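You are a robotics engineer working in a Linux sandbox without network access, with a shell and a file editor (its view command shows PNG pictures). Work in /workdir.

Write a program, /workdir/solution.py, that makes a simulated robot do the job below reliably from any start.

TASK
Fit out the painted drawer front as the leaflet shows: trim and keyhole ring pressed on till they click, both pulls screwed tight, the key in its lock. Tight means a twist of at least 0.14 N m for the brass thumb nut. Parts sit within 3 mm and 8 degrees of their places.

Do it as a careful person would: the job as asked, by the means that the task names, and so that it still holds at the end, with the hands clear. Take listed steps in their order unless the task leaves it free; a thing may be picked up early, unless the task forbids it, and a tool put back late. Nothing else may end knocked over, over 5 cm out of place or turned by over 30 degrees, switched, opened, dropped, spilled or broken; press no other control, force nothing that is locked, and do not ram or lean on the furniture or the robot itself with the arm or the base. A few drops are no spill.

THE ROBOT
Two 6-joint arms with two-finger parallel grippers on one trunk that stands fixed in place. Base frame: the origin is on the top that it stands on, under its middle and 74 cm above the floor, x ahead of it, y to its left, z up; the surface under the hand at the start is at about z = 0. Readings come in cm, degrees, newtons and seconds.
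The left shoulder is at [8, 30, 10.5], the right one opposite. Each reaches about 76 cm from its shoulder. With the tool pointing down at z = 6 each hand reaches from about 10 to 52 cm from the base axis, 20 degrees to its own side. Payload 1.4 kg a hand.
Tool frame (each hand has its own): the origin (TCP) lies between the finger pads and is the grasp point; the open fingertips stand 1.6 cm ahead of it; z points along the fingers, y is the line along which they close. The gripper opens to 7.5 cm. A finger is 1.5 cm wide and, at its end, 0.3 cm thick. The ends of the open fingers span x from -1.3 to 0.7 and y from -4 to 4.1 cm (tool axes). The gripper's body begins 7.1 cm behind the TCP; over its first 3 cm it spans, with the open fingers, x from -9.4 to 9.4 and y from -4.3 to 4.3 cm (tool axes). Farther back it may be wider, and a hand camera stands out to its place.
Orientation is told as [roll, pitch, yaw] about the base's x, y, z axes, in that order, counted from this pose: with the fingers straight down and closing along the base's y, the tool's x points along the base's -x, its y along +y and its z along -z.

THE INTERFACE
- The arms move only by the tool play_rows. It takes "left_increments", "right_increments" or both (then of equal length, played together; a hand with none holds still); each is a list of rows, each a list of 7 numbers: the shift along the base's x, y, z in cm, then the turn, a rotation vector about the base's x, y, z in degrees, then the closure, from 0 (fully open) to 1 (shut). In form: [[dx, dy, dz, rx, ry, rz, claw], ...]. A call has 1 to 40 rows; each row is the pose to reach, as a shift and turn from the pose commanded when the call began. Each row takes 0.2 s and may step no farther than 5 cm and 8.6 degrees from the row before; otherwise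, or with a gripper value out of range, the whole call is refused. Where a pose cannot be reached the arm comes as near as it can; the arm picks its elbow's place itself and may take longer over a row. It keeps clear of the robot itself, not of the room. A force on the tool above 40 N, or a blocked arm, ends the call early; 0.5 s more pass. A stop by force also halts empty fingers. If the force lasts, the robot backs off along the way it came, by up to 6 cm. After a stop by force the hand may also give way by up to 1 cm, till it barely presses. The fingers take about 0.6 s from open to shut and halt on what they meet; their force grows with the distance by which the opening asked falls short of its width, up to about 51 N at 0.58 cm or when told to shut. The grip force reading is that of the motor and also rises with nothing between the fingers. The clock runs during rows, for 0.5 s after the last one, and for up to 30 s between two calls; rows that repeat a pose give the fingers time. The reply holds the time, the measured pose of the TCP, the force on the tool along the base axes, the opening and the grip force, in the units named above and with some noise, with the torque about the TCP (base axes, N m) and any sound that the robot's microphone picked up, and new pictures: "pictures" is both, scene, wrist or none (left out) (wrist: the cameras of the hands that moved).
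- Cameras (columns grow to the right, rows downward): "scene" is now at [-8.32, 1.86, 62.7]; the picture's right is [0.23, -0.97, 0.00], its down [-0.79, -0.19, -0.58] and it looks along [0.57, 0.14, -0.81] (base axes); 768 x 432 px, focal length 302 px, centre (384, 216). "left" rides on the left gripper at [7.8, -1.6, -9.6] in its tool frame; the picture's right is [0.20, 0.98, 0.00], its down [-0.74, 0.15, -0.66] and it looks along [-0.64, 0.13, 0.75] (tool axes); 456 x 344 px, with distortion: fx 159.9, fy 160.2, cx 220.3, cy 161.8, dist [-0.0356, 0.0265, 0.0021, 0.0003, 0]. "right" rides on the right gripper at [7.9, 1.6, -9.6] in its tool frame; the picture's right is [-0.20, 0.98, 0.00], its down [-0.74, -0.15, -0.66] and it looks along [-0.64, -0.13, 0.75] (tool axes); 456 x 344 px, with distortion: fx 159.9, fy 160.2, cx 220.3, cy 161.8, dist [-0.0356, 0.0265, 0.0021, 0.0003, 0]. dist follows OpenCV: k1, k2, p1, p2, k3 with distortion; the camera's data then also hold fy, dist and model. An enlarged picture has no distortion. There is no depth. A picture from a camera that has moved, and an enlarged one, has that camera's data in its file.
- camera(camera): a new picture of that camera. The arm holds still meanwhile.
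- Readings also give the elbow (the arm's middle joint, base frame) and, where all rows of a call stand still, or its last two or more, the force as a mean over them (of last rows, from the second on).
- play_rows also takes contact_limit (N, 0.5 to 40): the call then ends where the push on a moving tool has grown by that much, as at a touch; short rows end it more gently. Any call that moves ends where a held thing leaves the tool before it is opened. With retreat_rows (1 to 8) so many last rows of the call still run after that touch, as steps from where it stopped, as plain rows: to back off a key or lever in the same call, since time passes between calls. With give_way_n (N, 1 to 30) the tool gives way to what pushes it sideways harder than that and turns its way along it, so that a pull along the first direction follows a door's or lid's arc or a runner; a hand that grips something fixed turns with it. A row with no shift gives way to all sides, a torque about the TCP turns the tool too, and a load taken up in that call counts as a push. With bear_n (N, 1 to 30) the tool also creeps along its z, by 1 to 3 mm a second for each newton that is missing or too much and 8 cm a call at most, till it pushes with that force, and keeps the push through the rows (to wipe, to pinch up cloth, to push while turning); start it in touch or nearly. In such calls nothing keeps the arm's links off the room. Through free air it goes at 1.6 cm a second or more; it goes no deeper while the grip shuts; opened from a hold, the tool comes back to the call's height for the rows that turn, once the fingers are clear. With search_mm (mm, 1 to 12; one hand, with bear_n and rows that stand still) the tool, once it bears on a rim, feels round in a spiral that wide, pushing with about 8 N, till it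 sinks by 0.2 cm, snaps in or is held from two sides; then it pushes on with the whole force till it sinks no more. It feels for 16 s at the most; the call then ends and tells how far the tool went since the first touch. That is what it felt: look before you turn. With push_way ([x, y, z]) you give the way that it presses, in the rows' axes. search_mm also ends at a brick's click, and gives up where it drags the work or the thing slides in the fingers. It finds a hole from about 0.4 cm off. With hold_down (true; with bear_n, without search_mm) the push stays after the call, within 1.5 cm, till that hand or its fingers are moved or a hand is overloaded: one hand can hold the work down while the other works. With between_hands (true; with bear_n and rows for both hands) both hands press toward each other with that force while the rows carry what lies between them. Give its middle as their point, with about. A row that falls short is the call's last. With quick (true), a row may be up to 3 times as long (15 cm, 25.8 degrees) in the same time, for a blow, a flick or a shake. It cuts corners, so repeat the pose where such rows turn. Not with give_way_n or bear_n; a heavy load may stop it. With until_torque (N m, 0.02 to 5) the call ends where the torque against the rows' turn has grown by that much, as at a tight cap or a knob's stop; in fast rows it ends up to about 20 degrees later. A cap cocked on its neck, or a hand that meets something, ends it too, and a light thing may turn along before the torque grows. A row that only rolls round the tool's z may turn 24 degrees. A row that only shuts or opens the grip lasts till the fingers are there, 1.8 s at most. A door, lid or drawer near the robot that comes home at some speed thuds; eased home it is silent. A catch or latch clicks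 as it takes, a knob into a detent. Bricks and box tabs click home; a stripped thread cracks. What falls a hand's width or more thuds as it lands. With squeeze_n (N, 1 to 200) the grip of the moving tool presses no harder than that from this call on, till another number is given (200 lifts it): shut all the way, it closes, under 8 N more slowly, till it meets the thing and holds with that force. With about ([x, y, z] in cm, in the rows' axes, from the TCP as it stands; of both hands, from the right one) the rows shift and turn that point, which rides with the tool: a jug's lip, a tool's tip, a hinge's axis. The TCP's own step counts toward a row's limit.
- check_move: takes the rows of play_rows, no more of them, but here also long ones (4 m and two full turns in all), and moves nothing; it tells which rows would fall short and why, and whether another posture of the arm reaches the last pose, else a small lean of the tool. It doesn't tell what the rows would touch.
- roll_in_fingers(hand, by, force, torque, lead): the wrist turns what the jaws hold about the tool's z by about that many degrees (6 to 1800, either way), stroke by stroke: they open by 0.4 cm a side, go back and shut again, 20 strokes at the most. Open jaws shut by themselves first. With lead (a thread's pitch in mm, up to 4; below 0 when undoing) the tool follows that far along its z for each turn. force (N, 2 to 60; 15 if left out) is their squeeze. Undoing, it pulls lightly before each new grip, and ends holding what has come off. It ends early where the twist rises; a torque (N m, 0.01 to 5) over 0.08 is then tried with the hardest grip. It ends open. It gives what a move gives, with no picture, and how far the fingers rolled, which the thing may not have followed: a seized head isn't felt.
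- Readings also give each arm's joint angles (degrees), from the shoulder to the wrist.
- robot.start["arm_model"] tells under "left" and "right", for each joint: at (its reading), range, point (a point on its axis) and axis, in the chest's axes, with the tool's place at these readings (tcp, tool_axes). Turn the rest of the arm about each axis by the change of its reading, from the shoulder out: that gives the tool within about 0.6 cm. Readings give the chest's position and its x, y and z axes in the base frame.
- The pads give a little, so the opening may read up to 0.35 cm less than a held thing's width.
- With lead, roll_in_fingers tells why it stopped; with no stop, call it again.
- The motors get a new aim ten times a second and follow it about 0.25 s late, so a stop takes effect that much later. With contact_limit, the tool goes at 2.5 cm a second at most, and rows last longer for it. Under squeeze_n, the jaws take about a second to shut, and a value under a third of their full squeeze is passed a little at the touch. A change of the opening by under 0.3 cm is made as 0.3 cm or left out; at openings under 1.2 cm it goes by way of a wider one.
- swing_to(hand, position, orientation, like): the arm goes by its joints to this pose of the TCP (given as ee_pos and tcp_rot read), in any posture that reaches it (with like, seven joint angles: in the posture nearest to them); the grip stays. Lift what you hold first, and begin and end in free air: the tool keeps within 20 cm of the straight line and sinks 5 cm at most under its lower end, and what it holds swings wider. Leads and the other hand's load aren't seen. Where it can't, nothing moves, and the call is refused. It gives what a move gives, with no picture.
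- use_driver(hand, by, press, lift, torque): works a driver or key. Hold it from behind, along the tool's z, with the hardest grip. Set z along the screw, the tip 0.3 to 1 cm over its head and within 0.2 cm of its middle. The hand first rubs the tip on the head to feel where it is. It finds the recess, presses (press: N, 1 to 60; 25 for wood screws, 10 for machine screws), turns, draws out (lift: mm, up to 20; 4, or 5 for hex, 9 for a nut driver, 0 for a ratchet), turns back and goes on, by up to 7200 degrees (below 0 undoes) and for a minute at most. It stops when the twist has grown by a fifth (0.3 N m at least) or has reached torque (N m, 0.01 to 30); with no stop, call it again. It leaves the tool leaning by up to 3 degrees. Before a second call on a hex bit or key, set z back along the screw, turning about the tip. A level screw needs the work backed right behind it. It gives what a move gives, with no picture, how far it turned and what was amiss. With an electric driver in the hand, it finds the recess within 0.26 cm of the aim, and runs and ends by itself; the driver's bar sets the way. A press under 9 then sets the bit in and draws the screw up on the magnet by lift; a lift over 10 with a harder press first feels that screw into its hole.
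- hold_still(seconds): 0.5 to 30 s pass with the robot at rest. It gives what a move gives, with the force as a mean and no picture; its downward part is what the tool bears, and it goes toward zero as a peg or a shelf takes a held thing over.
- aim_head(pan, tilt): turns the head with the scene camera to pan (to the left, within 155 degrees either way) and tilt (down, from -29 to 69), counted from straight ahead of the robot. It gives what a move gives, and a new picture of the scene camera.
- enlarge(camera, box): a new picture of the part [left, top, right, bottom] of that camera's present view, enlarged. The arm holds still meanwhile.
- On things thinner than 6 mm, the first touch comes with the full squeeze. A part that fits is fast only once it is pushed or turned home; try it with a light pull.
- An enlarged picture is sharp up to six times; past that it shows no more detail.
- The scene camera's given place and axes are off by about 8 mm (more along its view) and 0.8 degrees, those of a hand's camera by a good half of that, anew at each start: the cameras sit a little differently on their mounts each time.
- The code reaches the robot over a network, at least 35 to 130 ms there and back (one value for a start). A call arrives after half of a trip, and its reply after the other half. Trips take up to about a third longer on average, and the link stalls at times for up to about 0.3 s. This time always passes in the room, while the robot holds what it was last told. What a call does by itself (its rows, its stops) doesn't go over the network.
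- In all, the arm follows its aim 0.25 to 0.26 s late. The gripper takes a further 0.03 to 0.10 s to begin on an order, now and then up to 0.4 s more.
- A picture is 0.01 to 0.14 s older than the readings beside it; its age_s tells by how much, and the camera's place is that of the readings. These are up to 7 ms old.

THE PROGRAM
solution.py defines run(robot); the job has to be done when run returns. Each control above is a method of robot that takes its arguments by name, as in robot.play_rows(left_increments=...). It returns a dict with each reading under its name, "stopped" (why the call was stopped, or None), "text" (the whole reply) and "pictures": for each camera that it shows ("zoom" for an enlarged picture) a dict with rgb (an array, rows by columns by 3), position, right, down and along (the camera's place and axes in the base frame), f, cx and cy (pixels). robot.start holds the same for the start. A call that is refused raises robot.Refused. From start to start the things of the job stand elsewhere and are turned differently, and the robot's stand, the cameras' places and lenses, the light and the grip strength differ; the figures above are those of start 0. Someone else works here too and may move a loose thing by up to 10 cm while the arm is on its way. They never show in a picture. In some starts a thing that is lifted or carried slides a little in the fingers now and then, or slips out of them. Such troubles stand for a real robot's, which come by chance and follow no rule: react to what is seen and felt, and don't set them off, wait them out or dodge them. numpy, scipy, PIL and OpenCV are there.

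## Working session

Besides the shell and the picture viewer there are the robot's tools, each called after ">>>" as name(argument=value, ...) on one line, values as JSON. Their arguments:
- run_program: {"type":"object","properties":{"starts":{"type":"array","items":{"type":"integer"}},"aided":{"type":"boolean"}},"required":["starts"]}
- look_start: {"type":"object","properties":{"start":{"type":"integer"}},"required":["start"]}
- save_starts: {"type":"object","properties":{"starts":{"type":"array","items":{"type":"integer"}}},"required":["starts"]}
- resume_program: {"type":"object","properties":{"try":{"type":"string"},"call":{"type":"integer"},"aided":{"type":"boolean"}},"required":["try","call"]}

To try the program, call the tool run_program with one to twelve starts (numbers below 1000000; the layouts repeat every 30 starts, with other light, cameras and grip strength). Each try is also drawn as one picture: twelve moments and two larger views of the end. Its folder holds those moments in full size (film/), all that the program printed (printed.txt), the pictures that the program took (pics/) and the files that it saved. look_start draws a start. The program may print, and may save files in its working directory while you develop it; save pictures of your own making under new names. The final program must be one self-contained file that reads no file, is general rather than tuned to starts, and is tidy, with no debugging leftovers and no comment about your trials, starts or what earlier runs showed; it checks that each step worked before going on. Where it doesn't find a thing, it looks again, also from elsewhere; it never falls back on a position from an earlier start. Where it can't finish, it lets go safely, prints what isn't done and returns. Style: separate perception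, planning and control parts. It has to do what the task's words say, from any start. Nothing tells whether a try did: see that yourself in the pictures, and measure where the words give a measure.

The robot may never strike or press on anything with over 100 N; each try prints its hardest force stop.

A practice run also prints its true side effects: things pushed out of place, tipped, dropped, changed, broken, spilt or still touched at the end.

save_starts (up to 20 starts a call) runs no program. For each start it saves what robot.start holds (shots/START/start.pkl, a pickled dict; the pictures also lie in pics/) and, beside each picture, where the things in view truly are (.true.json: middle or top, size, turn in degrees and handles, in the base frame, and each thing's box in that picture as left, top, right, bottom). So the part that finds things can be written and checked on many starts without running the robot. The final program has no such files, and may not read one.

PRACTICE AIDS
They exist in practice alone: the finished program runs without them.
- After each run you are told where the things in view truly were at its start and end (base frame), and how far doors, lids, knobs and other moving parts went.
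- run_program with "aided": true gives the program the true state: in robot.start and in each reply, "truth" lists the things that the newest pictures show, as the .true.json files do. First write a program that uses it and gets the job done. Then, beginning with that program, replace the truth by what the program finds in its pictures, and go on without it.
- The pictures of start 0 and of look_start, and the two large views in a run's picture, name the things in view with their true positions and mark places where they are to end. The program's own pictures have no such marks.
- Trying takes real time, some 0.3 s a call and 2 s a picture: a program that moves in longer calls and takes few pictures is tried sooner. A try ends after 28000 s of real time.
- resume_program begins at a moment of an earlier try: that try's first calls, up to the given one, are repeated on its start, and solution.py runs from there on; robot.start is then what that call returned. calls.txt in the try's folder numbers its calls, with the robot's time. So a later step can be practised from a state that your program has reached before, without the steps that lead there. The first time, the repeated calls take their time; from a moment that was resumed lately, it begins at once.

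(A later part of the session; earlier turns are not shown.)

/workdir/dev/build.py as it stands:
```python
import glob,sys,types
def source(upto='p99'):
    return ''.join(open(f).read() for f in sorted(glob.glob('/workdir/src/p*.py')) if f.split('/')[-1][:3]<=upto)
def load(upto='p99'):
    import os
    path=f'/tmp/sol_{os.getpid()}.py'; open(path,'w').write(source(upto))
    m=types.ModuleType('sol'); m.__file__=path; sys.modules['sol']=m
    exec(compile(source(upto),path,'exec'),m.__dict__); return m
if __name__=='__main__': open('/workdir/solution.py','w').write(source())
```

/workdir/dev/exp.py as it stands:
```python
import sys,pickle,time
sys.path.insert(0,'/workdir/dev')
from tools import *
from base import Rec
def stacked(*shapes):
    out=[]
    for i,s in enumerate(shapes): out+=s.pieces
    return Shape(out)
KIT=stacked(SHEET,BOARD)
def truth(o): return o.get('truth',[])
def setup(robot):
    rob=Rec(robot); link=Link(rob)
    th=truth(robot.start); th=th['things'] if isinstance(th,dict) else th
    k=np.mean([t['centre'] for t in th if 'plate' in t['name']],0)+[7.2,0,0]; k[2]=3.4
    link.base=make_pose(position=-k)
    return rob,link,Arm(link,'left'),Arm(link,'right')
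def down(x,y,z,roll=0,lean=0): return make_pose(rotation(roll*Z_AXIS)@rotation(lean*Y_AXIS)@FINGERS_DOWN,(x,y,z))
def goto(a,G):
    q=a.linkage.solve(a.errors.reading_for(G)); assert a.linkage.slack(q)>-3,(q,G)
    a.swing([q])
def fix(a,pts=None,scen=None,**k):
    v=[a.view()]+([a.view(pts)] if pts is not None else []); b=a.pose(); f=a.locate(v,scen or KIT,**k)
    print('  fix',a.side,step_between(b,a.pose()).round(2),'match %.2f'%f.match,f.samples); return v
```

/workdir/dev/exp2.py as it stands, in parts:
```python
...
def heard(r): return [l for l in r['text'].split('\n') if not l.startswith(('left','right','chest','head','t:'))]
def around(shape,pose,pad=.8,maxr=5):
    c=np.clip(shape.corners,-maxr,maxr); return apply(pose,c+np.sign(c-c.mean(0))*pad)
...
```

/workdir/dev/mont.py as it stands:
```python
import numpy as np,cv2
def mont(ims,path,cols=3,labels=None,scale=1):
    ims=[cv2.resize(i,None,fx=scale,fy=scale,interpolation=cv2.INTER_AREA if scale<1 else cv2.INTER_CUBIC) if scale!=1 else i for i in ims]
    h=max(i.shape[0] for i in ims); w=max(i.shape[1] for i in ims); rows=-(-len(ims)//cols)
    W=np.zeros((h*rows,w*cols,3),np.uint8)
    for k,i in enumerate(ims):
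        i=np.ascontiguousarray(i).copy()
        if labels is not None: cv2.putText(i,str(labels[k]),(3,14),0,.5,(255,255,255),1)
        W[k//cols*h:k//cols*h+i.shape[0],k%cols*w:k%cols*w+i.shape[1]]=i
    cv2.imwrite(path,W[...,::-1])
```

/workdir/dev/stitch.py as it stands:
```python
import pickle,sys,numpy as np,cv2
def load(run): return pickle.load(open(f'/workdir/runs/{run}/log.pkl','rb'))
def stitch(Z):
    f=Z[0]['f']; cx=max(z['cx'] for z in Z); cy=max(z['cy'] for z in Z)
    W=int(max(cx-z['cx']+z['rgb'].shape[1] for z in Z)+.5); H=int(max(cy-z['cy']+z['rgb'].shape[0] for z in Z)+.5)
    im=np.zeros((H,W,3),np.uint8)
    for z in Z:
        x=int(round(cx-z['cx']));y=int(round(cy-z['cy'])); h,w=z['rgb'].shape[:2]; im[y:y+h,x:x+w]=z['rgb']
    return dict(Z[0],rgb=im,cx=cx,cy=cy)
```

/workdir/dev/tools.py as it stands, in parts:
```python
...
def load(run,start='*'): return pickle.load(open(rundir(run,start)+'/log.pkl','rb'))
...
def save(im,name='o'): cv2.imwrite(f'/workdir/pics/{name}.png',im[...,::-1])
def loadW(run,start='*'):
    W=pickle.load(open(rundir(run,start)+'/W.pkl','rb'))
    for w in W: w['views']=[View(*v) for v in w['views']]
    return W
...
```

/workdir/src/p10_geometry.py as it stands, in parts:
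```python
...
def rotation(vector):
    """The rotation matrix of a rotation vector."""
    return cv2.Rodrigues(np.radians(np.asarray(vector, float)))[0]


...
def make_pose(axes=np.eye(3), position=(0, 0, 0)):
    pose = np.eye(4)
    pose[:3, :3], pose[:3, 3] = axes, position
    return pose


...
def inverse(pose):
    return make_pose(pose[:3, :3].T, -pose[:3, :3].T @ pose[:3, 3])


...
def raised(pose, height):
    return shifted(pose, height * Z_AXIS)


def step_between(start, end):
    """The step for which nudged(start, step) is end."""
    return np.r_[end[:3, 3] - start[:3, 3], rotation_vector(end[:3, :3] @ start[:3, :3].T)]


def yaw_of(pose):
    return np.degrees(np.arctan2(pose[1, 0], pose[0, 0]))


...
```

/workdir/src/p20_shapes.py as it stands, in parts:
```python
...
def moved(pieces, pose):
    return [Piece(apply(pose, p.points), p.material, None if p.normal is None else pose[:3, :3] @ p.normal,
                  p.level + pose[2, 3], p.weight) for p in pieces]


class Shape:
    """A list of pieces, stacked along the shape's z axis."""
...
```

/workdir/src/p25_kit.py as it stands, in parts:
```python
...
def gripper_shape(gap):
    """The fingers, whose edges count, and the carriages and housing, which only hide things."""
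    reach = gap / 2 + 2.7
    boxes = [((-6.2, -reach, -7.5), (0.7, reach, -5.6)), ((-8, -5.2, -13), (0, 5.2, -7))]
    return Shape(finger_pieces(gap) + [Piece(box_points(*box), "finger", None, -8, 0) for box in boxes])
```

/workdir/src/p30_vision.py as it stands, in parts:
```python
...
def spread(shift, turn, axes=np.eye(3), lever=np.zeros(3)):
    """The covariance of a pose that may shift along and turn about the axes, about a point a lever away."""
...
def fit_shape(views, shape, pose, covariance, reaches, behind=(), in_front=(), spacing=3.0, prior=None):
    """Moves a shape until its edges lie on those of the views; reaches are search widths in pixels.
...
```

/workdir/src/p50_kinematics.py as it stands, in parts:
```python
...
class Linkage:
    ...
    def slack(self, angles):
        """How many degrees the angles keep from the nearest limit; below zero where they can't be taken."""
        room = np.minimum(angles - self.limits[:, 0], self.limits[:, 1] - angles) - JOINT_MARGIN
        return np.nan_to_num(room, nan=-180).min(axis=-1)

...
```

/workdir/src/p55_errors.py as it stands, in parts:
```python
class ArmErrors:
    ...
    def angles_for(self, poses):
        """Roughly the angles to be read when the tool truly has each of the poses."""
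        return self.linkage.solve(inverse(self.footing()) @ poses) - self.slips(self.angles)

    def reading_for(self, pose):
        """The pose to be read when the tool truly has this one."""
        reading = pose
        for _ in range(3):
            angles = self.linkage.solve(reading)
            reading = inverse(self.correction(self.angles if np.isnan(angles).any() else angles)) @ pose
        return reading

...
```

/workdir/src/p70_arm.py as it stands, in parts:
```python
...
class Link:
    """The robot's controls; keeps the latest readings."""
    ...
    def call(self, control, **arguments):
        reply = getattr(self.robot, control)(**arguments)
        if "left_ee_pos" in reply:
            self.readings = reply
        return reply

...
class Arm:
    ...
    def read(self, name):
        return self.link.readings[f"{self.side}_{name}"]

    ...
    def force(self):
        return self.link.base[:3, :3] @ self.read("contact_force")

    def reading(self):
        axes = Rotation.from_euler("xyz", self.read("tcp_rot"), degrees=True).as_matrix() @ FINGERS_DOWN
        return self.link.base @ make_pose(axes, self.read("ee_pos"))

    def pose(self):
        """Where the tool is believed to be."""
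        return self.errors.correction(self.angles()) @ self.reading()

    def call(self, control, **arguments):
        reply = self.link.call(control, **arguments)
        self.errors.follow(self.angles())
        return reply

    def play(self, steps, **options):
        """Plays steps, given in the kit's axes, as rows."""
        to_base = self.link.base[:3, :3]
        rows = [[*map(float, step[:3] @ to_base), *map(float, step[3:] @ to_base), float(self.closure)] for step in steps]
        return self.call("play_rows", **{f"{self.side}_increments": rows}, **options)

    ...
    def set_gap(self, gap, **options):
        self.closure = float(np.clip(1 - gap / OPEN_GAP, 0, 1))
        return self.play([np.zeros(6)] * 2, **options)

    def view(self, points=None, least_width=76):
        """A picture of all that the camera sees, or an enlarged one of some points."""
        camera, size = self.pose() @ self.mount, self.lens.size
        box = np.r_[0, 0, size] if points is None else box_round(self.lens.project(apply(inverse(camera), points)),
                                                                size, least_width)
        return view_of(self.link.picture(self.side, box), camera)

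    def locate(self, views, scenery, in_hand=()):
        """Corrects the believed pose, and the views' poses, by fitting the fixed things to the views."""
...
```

View /workdir/pics/w.png

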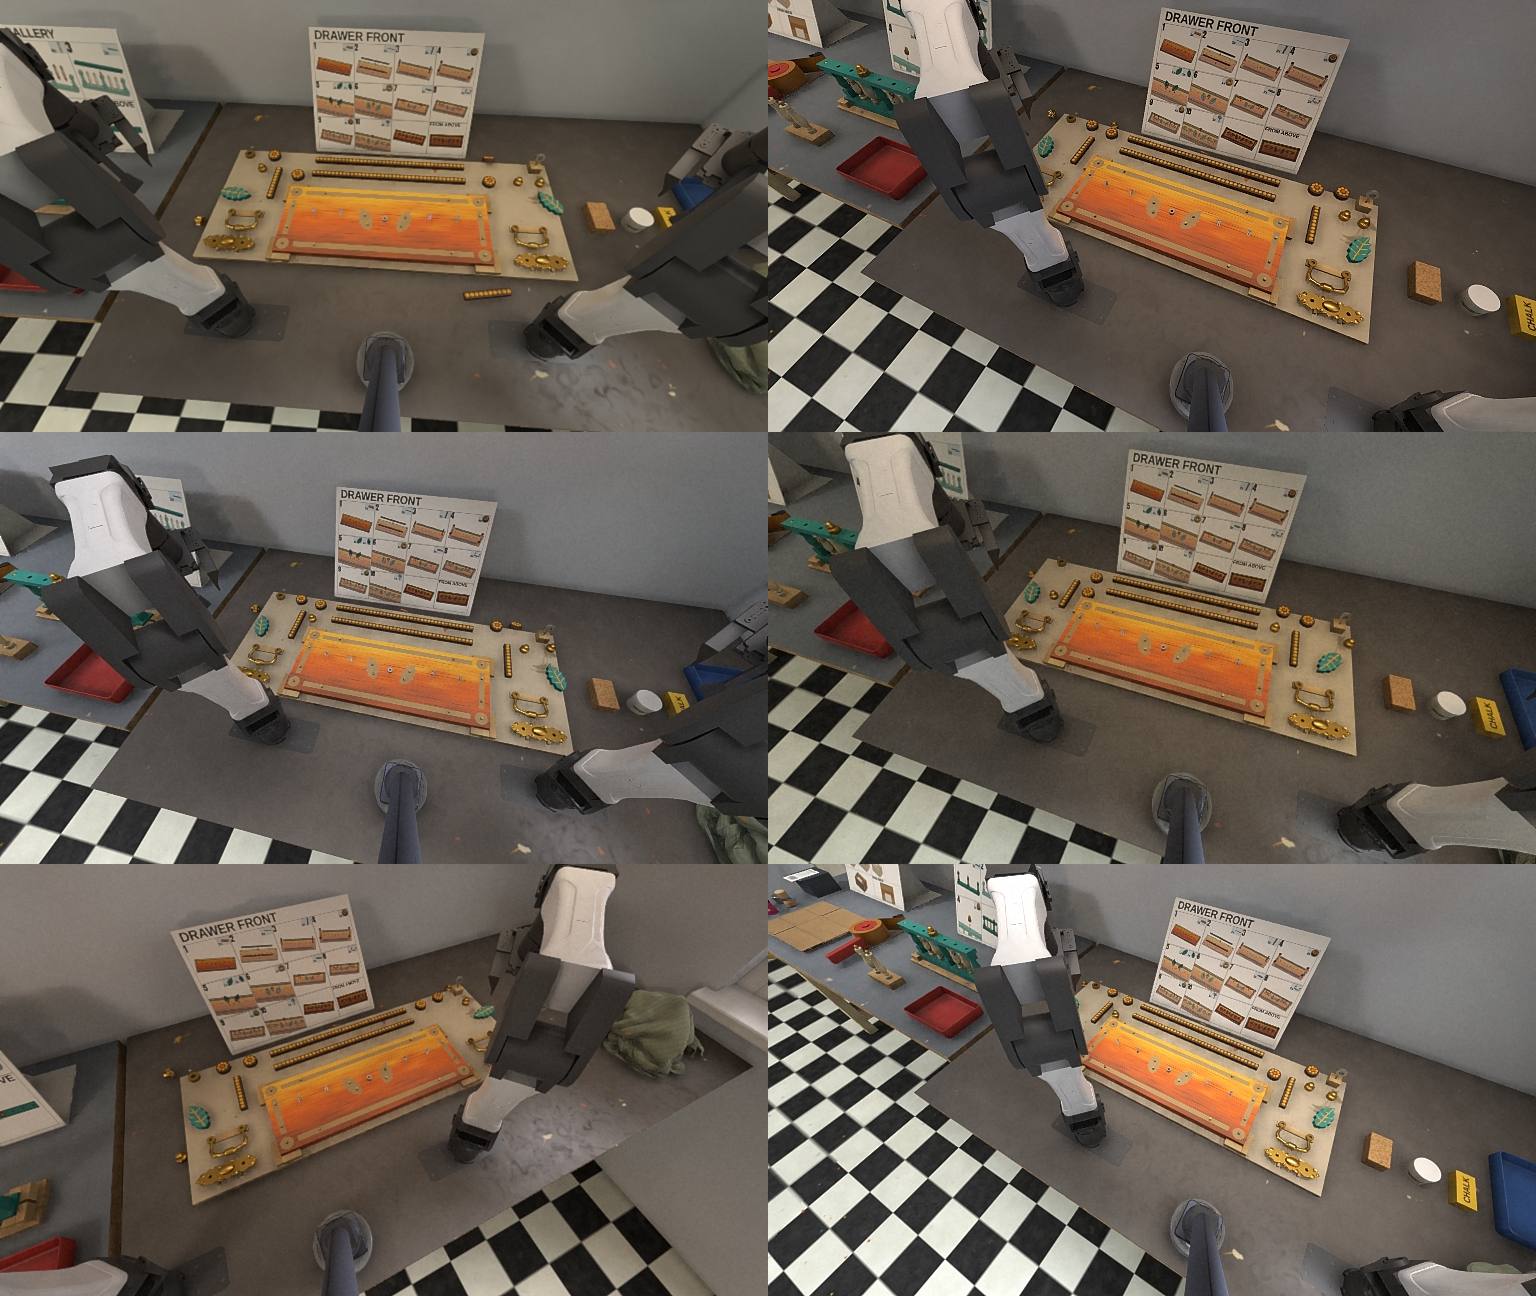

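```bash
cd /workdir/dev; cat > t.py <<'E'
from tools import *
L=load(16,3); z=[o['pictures']['zoom'] for n,k,o in L if n=='enlarge' and k['camera']=='scene']; print([(p['rgb'].shape,round(p['f'])) for p in z])
W=loadW(16,3)
a=np.hstack([z[3]['rgb'][:432,:768],z[5]['rgb'][:432,:768]])
b=np.hstack([cv2.resize(v.rgb,(456,347)) for v in (W[0]['views'][0],W[0]['views'][3],W[1]['views'][0])]); b=cv2.resize(b,(a.shape[1],int(347*a.shape[1]/b.shape[1])))
save(np.vstack([a,b]),'w')
E
python3 t.py
```

```text
[((432, 768, 3), 630), ((432, 768, 3), 756), ((432, 768, 3), 920), ((432, 768, 3), 917), ((432, 768, 3), 1073), ((432, 768, 3), 1258)]
```

View /workdir/pics/w.png

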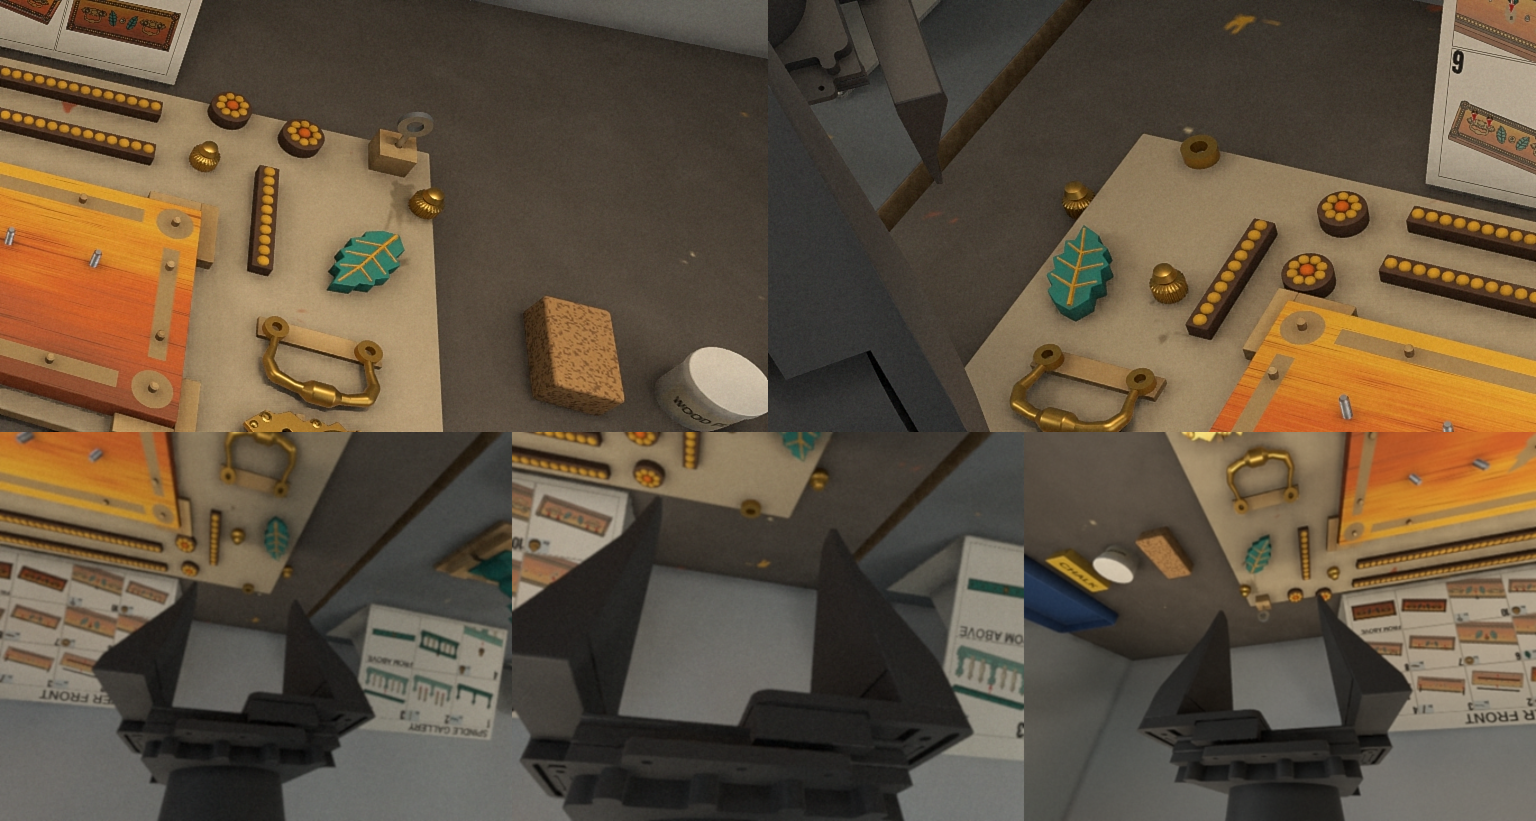

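```bash
cd /workdir; cat > solution.py <<'E'
import sys
sys.path.insert(0,'/workdir/dev')
from exp2 import *
def run(robot):
    L0=load(13)[0][2]; W13=loadW(13)
    rob=Rec(robot); link=Link(rob); link.start=link.readings=L0; link.base=make_pose(position=(-29.2,-2,-3.4))
    a=Arm(link,'left'); a.mount=inverse(W13[0]['tool'])@W13[0]['views'][0].pose
    a.call('hold_still',seconds=.5); a.closure=0
    seat=NUT.seats[1]; scen=Shape(KIT.pieces+moved(PLATE.shape.pieces,PLATE.seats[0])+moved(BAIL.shape.pieces,BAIL.seats[0]))
    def nutz():
        v=[a.view(),a.view(around(NUT.shape,seat))]; b=a.pose(); f=a.locate(v,scen,in_hand=[(NUT.shape,inverse(b)@raised(seat,z))])
        F=fit_shape(v,NUT.shape,raised(seat,z),spread(np.array([.03,.03,.2]),.3),[14,9,6,4,3,2],behind=[(scen,np.eye(4))],in_front=[(gripper_shape(a.gap()),a.pose())])
        tr=[(t['centre'],t['yaw']) for t in rob.log[-1][2].get('truth',[]) if 'nut' in t['name'] and t['centre'][2]>4]
        print('  look',step_between(b,a.pose()).round(2),'m%.2f'%f.match,'nut',(F.pose[:3,3]-seat[:3,3]).round(2),'m%.2f'%F.match,tr); return F.pose[2,3]-seat[2,3]
    z=.2
    try:
        fix(a,scen=scen); z=nutz()
        def G(yaw): 
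            R=rotation(yaw*Z_AXIS)@FINGERS_DOWN; return make_pose(R,seat[:3,3]+[0,0,z+.65]-R@[0,0,1.05])
        yaws=np.arange(-180,181,5.); ok=a.linkage.slack(a.errors.angles_for(np.array([G(y) for y in yaws])))>0; print(yaws[ok]); hi,lo=yaws[ok].max(),yaws[ok].min()
        def roll(y0,y1,per,lead,**k):
            n=int(np.ceil(abs(y1-y0)/per)); r0=a.reading()
            ps=[a.errors.reading_for(G(y)) for y in np.linspace(y0,y1,n+1)[1:]]
            st=[np.zeros(6)]*lead+[step_between(r0,p) for p in ps]
            t=link.readings['t']; r=a.play(st,quick=True,**k)
            print('roll',y0,y1,'dt %.1f wall %.1f'%(r['t']-t,r['_wall']),'err',step_between(G(y1),a.pose()).round(2),'F',a.force().round(1),'M',a.read('moment'),a.gap(),a.read('grasp_force'),heard(r)); return r
        now=lambda: yaw_of(a.pose()@make_pose(FINGERS_DOWN))
        a.closure=1-3.4/7.5; roll(now(),hi,20,2); z=nutz()
        for i in range(6):
            a.closure=1-(2.2-.2)/7.5; r=roll(hi,lo,18,2,until_torque=.2)
            if r['stopped']: break
            a.closure=1-3.4/7.5
            if i==0: a.set_gap(3.4); z=nutz()
            roll(lo,hi,24,2); z=nutz()
        print('STOP',len(rob.log)); a.set_gap(3.4); z=nutz(); roll(now(),hi,24,0); z=nutz(); a.set_gap(0)
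        for i in range(14):
            r=a.play([np.array([0,0,0,0,0,-3.])]); print(round(now(),1),a.read('moment'),a.force().round(1),a.gap(),heard(r))
            if i in (4,8): nutz()
        a.set_gap(3.4); nutz()
    finally: rob.save()
E
```

```text
(no output)
```

>>> resume_program(try="014_start12", call=271, aided=true)

```text
start 12: the program ran to its end; ended at 596 s after 62 calls; force stops 0; side effects: none; picture: runs/017_start12/film.png
truly, at the start (base frame, cm): brass back plate middle [22.0, 36.5, 2.9], turned -90.0 degrees; brass bail pull middle [28.1, 35.5, 2.2], turned -90.0 degrees; brass back plate middle [22.0, -32.5, 2.9], turned -90.0 degrees; brass bail pull middle [28.1, -31.5, 2.2], turned -90.0 degrees; drawer key middle [49.5, -36.5, 4.3], turned -90.0 degrees; long moulding middle [43.8, 2.0, 2.1], turned -90.0 degrees; short moulding middle [40.0, 31.0, 2.1], turned -90.0 degrees; left carved leaf middle [37.3, 40.5, 2.0], turned -90.0 degrees; corner rosette middle [48.5, 27.0, 2.1], turned -90.0 degrees; corner rosette middle [49.3, 33.5, 2.1], turned -90.0 degrees; brass thumb nut middle [31.0, 49.4, 1.0], turned -166.0 degrees; brass thumb nut middle [44.5, 41.0, 2.6], turned 90.0 degrees; long moulding middle [48.6, 2.0, 2.1], turned -90.0 degrees; short moulding middle [17.0, -27.4, 0.7], turned 177.0 degrees; right carved leaf middle [37.3, -36.5, 2.0], turned -90.0 degrees; corner rosette middle [44.1, -25.7, 2.1], turned 102.0 degrees
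truly, at the end (base frame, cm): brass back plate middle [30.8, 15.6, 4.1], turned -91.0 degrees; brass bail pull middle [28.8, 15.5, 4.2], turned -90.0 degrees; brass back plate middle [22.0, -32.5, 2.9], turned -90.0 degrees; brass bail pull middle [28.1, -31.5, 2.2], turned -90.0 degrees; drawer key middle [29.6, 2.1, 5.1], turned -91.0 degrees; long moulding middle [43.8, 2.0, 2.1], turned -90.0 degrees; short moulding middle [40.0, 31.0, 2.1], turned -90.0 degrees; left carved leaf middle [37.3, 40.5, 2.0], turned -90.0 degrees; corner rosette middle [48.5, 27.0, 2.1], turned -90.0 degrees; brass thumb nut middle [31.0, 49.4, 1.0], turned -166.0 degrees; brass thumb nut middle [30.8, 18.7, 5.7], turned 48.0 degrees; long moulding middle [48.6, 2.0, 2.1], turned -90.0 degrees; short moulding middle [17.0, -27.4, 0.7], turned 177.0 degrees; right carved leaf middle [37.3, -36.5, 2.0], turned -90.0 degrees; corner rosette middle [44.1, -25.7, 2.1], turned 102.0 degrees; corner rosette middle [49.3, -29.5, 2.1], turned -90.0 degrees
0.9, 18.7, 5.7], 121.0)]
roll 95.0 -145.0 dt 6.6 wall 38.4 err [-0.01 -0.06  0.03  0.08 -0.05  1.08] F [1.4 0.1 1.8] M [-0.01, -0.03, 0.07] 2.1 10.9 []
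roll -145.0 95.0 dt 3.2 wall 6.1 err [-0.01  0.01 -0.01 -0.21 -0.3  -1.32] F [ 0.5 -0.7  0.6] M [0.0, 0.02, -0.02] 3.4 0.0 []
  look [ 0.02 -0.06  0.03 -0.22 -0.06  0.07] m0.76 nut [-0.04 -0.03  0.03] m0.83 [([30.8, 18.7, 5.7], 65.0)]
roll 95.0 -145.0 dt 6.3 wall 34.5 err [ 0.14 -0.01  0.03 -0.16 -0.46  1.19] F [ 0.1 -0.2  1.6] M [-0.01, -0.02, 0.05] 2.12 6.1 []
roll -145.0 95.0 dt 3.2 wall 6.7 err [-0.1   0.22 -0.05  0.37 -0.45 -0.9 ] F [ 0.3  0.1 -0.1] M [-0.01, -0.03, -0.05] 3.42 0.1 []
  look [ 0.03 -0.11  0.03 -0.22 -0.15 -0.05] m0.76 nut [-0.04 -0.02  0.02] m0.84 [([30.8, 18.7, 5.7], 65.0)]
roll 95.0 -145.0 dt 6.4 wall 39.1 err [ 0.07 -0.09  0.05 -0.05 -0.14  0.88] F [ 0.2 -0.7  1. ] M [-0.05, -0.02, 0.06] 2.1 10.7 []
roll -145.0 95.0 dt 3.2 wall 7.4 err [-0.14 -0.07 -0.03 -0.09 -0.11 -1.31] F [ 2.2 -0.6  0.5] M [-0.03, -0.04, -0.05] 3.4 0.0 []
  look [ 0.05  0.    0.02 -0.22 -0.04  0.15] m0.77 nut [-0.04 -0.03  0.03] m0.85 [([30.8, 18.7, 5.7], 64.0)]
STOP 35
  look [-0.02 -0.03  0.01 -0.02 -0.05 -0.04] m0.77 nut [-0.05 -0.04  0.03] m0.84 [([30.8, 18.7, 5.7], 64.0)]
roll 93.90245945700102 95.0 dt 1.1 wall 1.0 err [-0.1   0.12 -0.06 -0.07  0.08  0.41] F [-1.8 -0.1 -1.9] M [-0.01, -0.03, -0.03] 3.4 0.1 []
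  look [ 0.01 -0.07  0.    0.01 -0.14 -0.23] m0.78 nut [-0.04 -0.03  0.03] m0.85 [([30.8, 18.7, 5.7], 64.0)]
93.4 [-0.03, 0.14, 0.13] [ 1.4  0.5 -0.5] 2.05 []
90.4 [0.0, 0.08, 0.18] [1.1 0.7 0. ] 2.05 []
87.8 [-0.03, 0.12, 0.09] [ 0.3 -0.7 -0.7] 2.05 []
84.5 [0.0, 0.14, 0.11] [ 0.7 -0.2  0. ] 2.02 []
81.9 [-0.03, 0.14, 0.06] [ 0.9 -0.6 -0.2] 2.02 []
  look [ 0.02  0.02  0.   -0.06  0.08  0.03] m0.75 nut [-0.02 -0.01  0.01] m0.87 [([30.8, 18.7, 5.7], 62.0)]
79.0 [0.05, 0.15, 0.1] [ 1.1 -0.7  1.2] 2.02 []
76.0 [0.05, 0.12, 0.14] [-0.6  0.2 -0.1] 2.02 []
73.5 [0.06, 0.24, 0.16] [ 0.2 -0.3  0.2] 2.02 []
71.0 [0.06, 0.34, 0.25] [ 1.5 -1.9  0.6] 2.02 []
  look [ 0.03  0.02  0.01 -0.15  0.14  0.13] m0.79 nut [-0.02 -0.02  0.02] m0.87 [([30.8, 18.7, 5.7], 55.0)]
68.1 [-0.1, -0.04, 0.39] [-2.   0.7  0.7] 2.02 []
65.5 [0.08, 0.32, 0.3] [ 1.2 -0.9  0.8] 2.02 []
63.0 [0.11, 0.34, 0.37] [ 1.5 -1.4  1. ] 2.05 []
60.1 [0.07, 0.27, 0.36] [ 0.9 -0.6  2. ] 2.05 []
57.0 [0.12, 0.32, 0.31] [ 0.4 -0.4 -0.2] 2.08 []
  look [ 0.02  0.02  0.03 -0.02  0.07  0.07] m0.79 nut [-0.02 -0.01  0.  ] m0.88 [([30.8, 18.7, 5.7], 48.0)]
```

```bash
cd /workdir && ls -la src dev && wc -l src/*.py
```

```text
dev:
total 104
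drwxr-xr-x 3 agent agent 4096 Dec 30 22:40 .
drwxr-xr-x 8 agent agent 4096 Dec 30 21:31 ..
drwxr-xr-x 2 agent agent 4096 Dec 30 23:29 __pycache__
-rw-r--r-- 1 agent agent 3092 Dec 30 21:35 ba.py
-rw-r--r-- 1 agent agent 2895 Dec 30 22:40 ba2.py
-rw-r--r-- 1 agent agent 3509 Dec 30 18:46 base.py
-rw-r--r-- 1 agent agent  478 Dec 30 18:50 build.py
-rw-r--r-- 1 agent agent 1039 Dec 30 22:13 exp.py
-rw-r--r-- 1 agent agent 6846 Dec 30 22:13 exp2.py
-rw-r--r-- 1 agent agent 1677 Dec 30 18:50 m1.py
-rw-r--r-- 1 agent agent 1241 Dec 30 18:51 m2.py
-rw-r--r-- 1 agent agent 1065 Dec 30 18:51 m3.py
-rw-r--r-- 1 agent agent  694 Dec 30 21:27 m4.py
-rw-r--r-- 1 agent agent 1356 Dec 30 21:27 m5.py
-rw-r--r-- 1 agent agent  374 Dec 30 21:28 m6.py
-rw-r--r-- 1 agent agent 4624 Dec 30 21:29 m7.py
-rw-r--r-- 1 agent agent 2348 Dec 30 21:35 m8.py
-rw-r--r-- 1 agent agent 7702 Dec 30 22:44 m9.py
-rw-r--r-- 1 agent agent  613 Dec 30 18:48 mont.py
-rw-r--r-- 1 agent agent  760 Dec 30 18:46 ortho.py
-rw-r--r-- 1 agent agent  512 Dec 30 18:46 stitch.py
-rw-r--r-- 1 agent agent  436 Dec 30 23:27 t.py
-rw-r--r-- 1 agent agent 2733 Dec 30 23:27 tools.py

src:
total 76
drwxr-xr-x 2 agent agent  4096 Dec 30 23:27 .
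drwxr-xr-x 8 agent agent  4096 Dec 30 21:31 ..
-rw-r--r-- 1 agent agent   302 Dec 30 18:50 p00_head.py
-rw-r--r-- 1 agent agent  2199 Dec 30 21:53 p10_geometry.py
-rw-r--r-- 1 agent agent  3771 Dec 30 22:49 p20_shapes.py
-rw-r--r-- 1 agent agent  6786 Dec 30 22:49 p25_kit.py
-rw-r--r-- 1 agent agent  2583 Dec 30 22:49 p27_parts.py
-rw-r--r-- 1 agent agent 13595 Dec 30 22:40 p30_vision.py
-rw-r--r-- 1 agent agent  4464 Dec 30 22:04 p50_kinematics.py
-rw-r--r-- 1 agent agent  3485 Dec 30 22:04 p55_errors.py
-rw-r--r-- 1 agent agent  7500 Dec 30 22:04 p60_planning.py
-rw-r--r-- 1 agent agent  7139 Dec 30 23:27 p70_arm.py
   11 src/p00_head.py
   79 src/p10_geometry.py
   89 src/p20_shapes.py
  145 src/p25_kit.py
   48 src/p27_parts.py
  265 src/p30_vision.py
   82 src/p50_kinematics.py
   74 src/p55_errors.py
  145 src/p60_planning.py
  150 src/p70_arm.py
 1088 total
```

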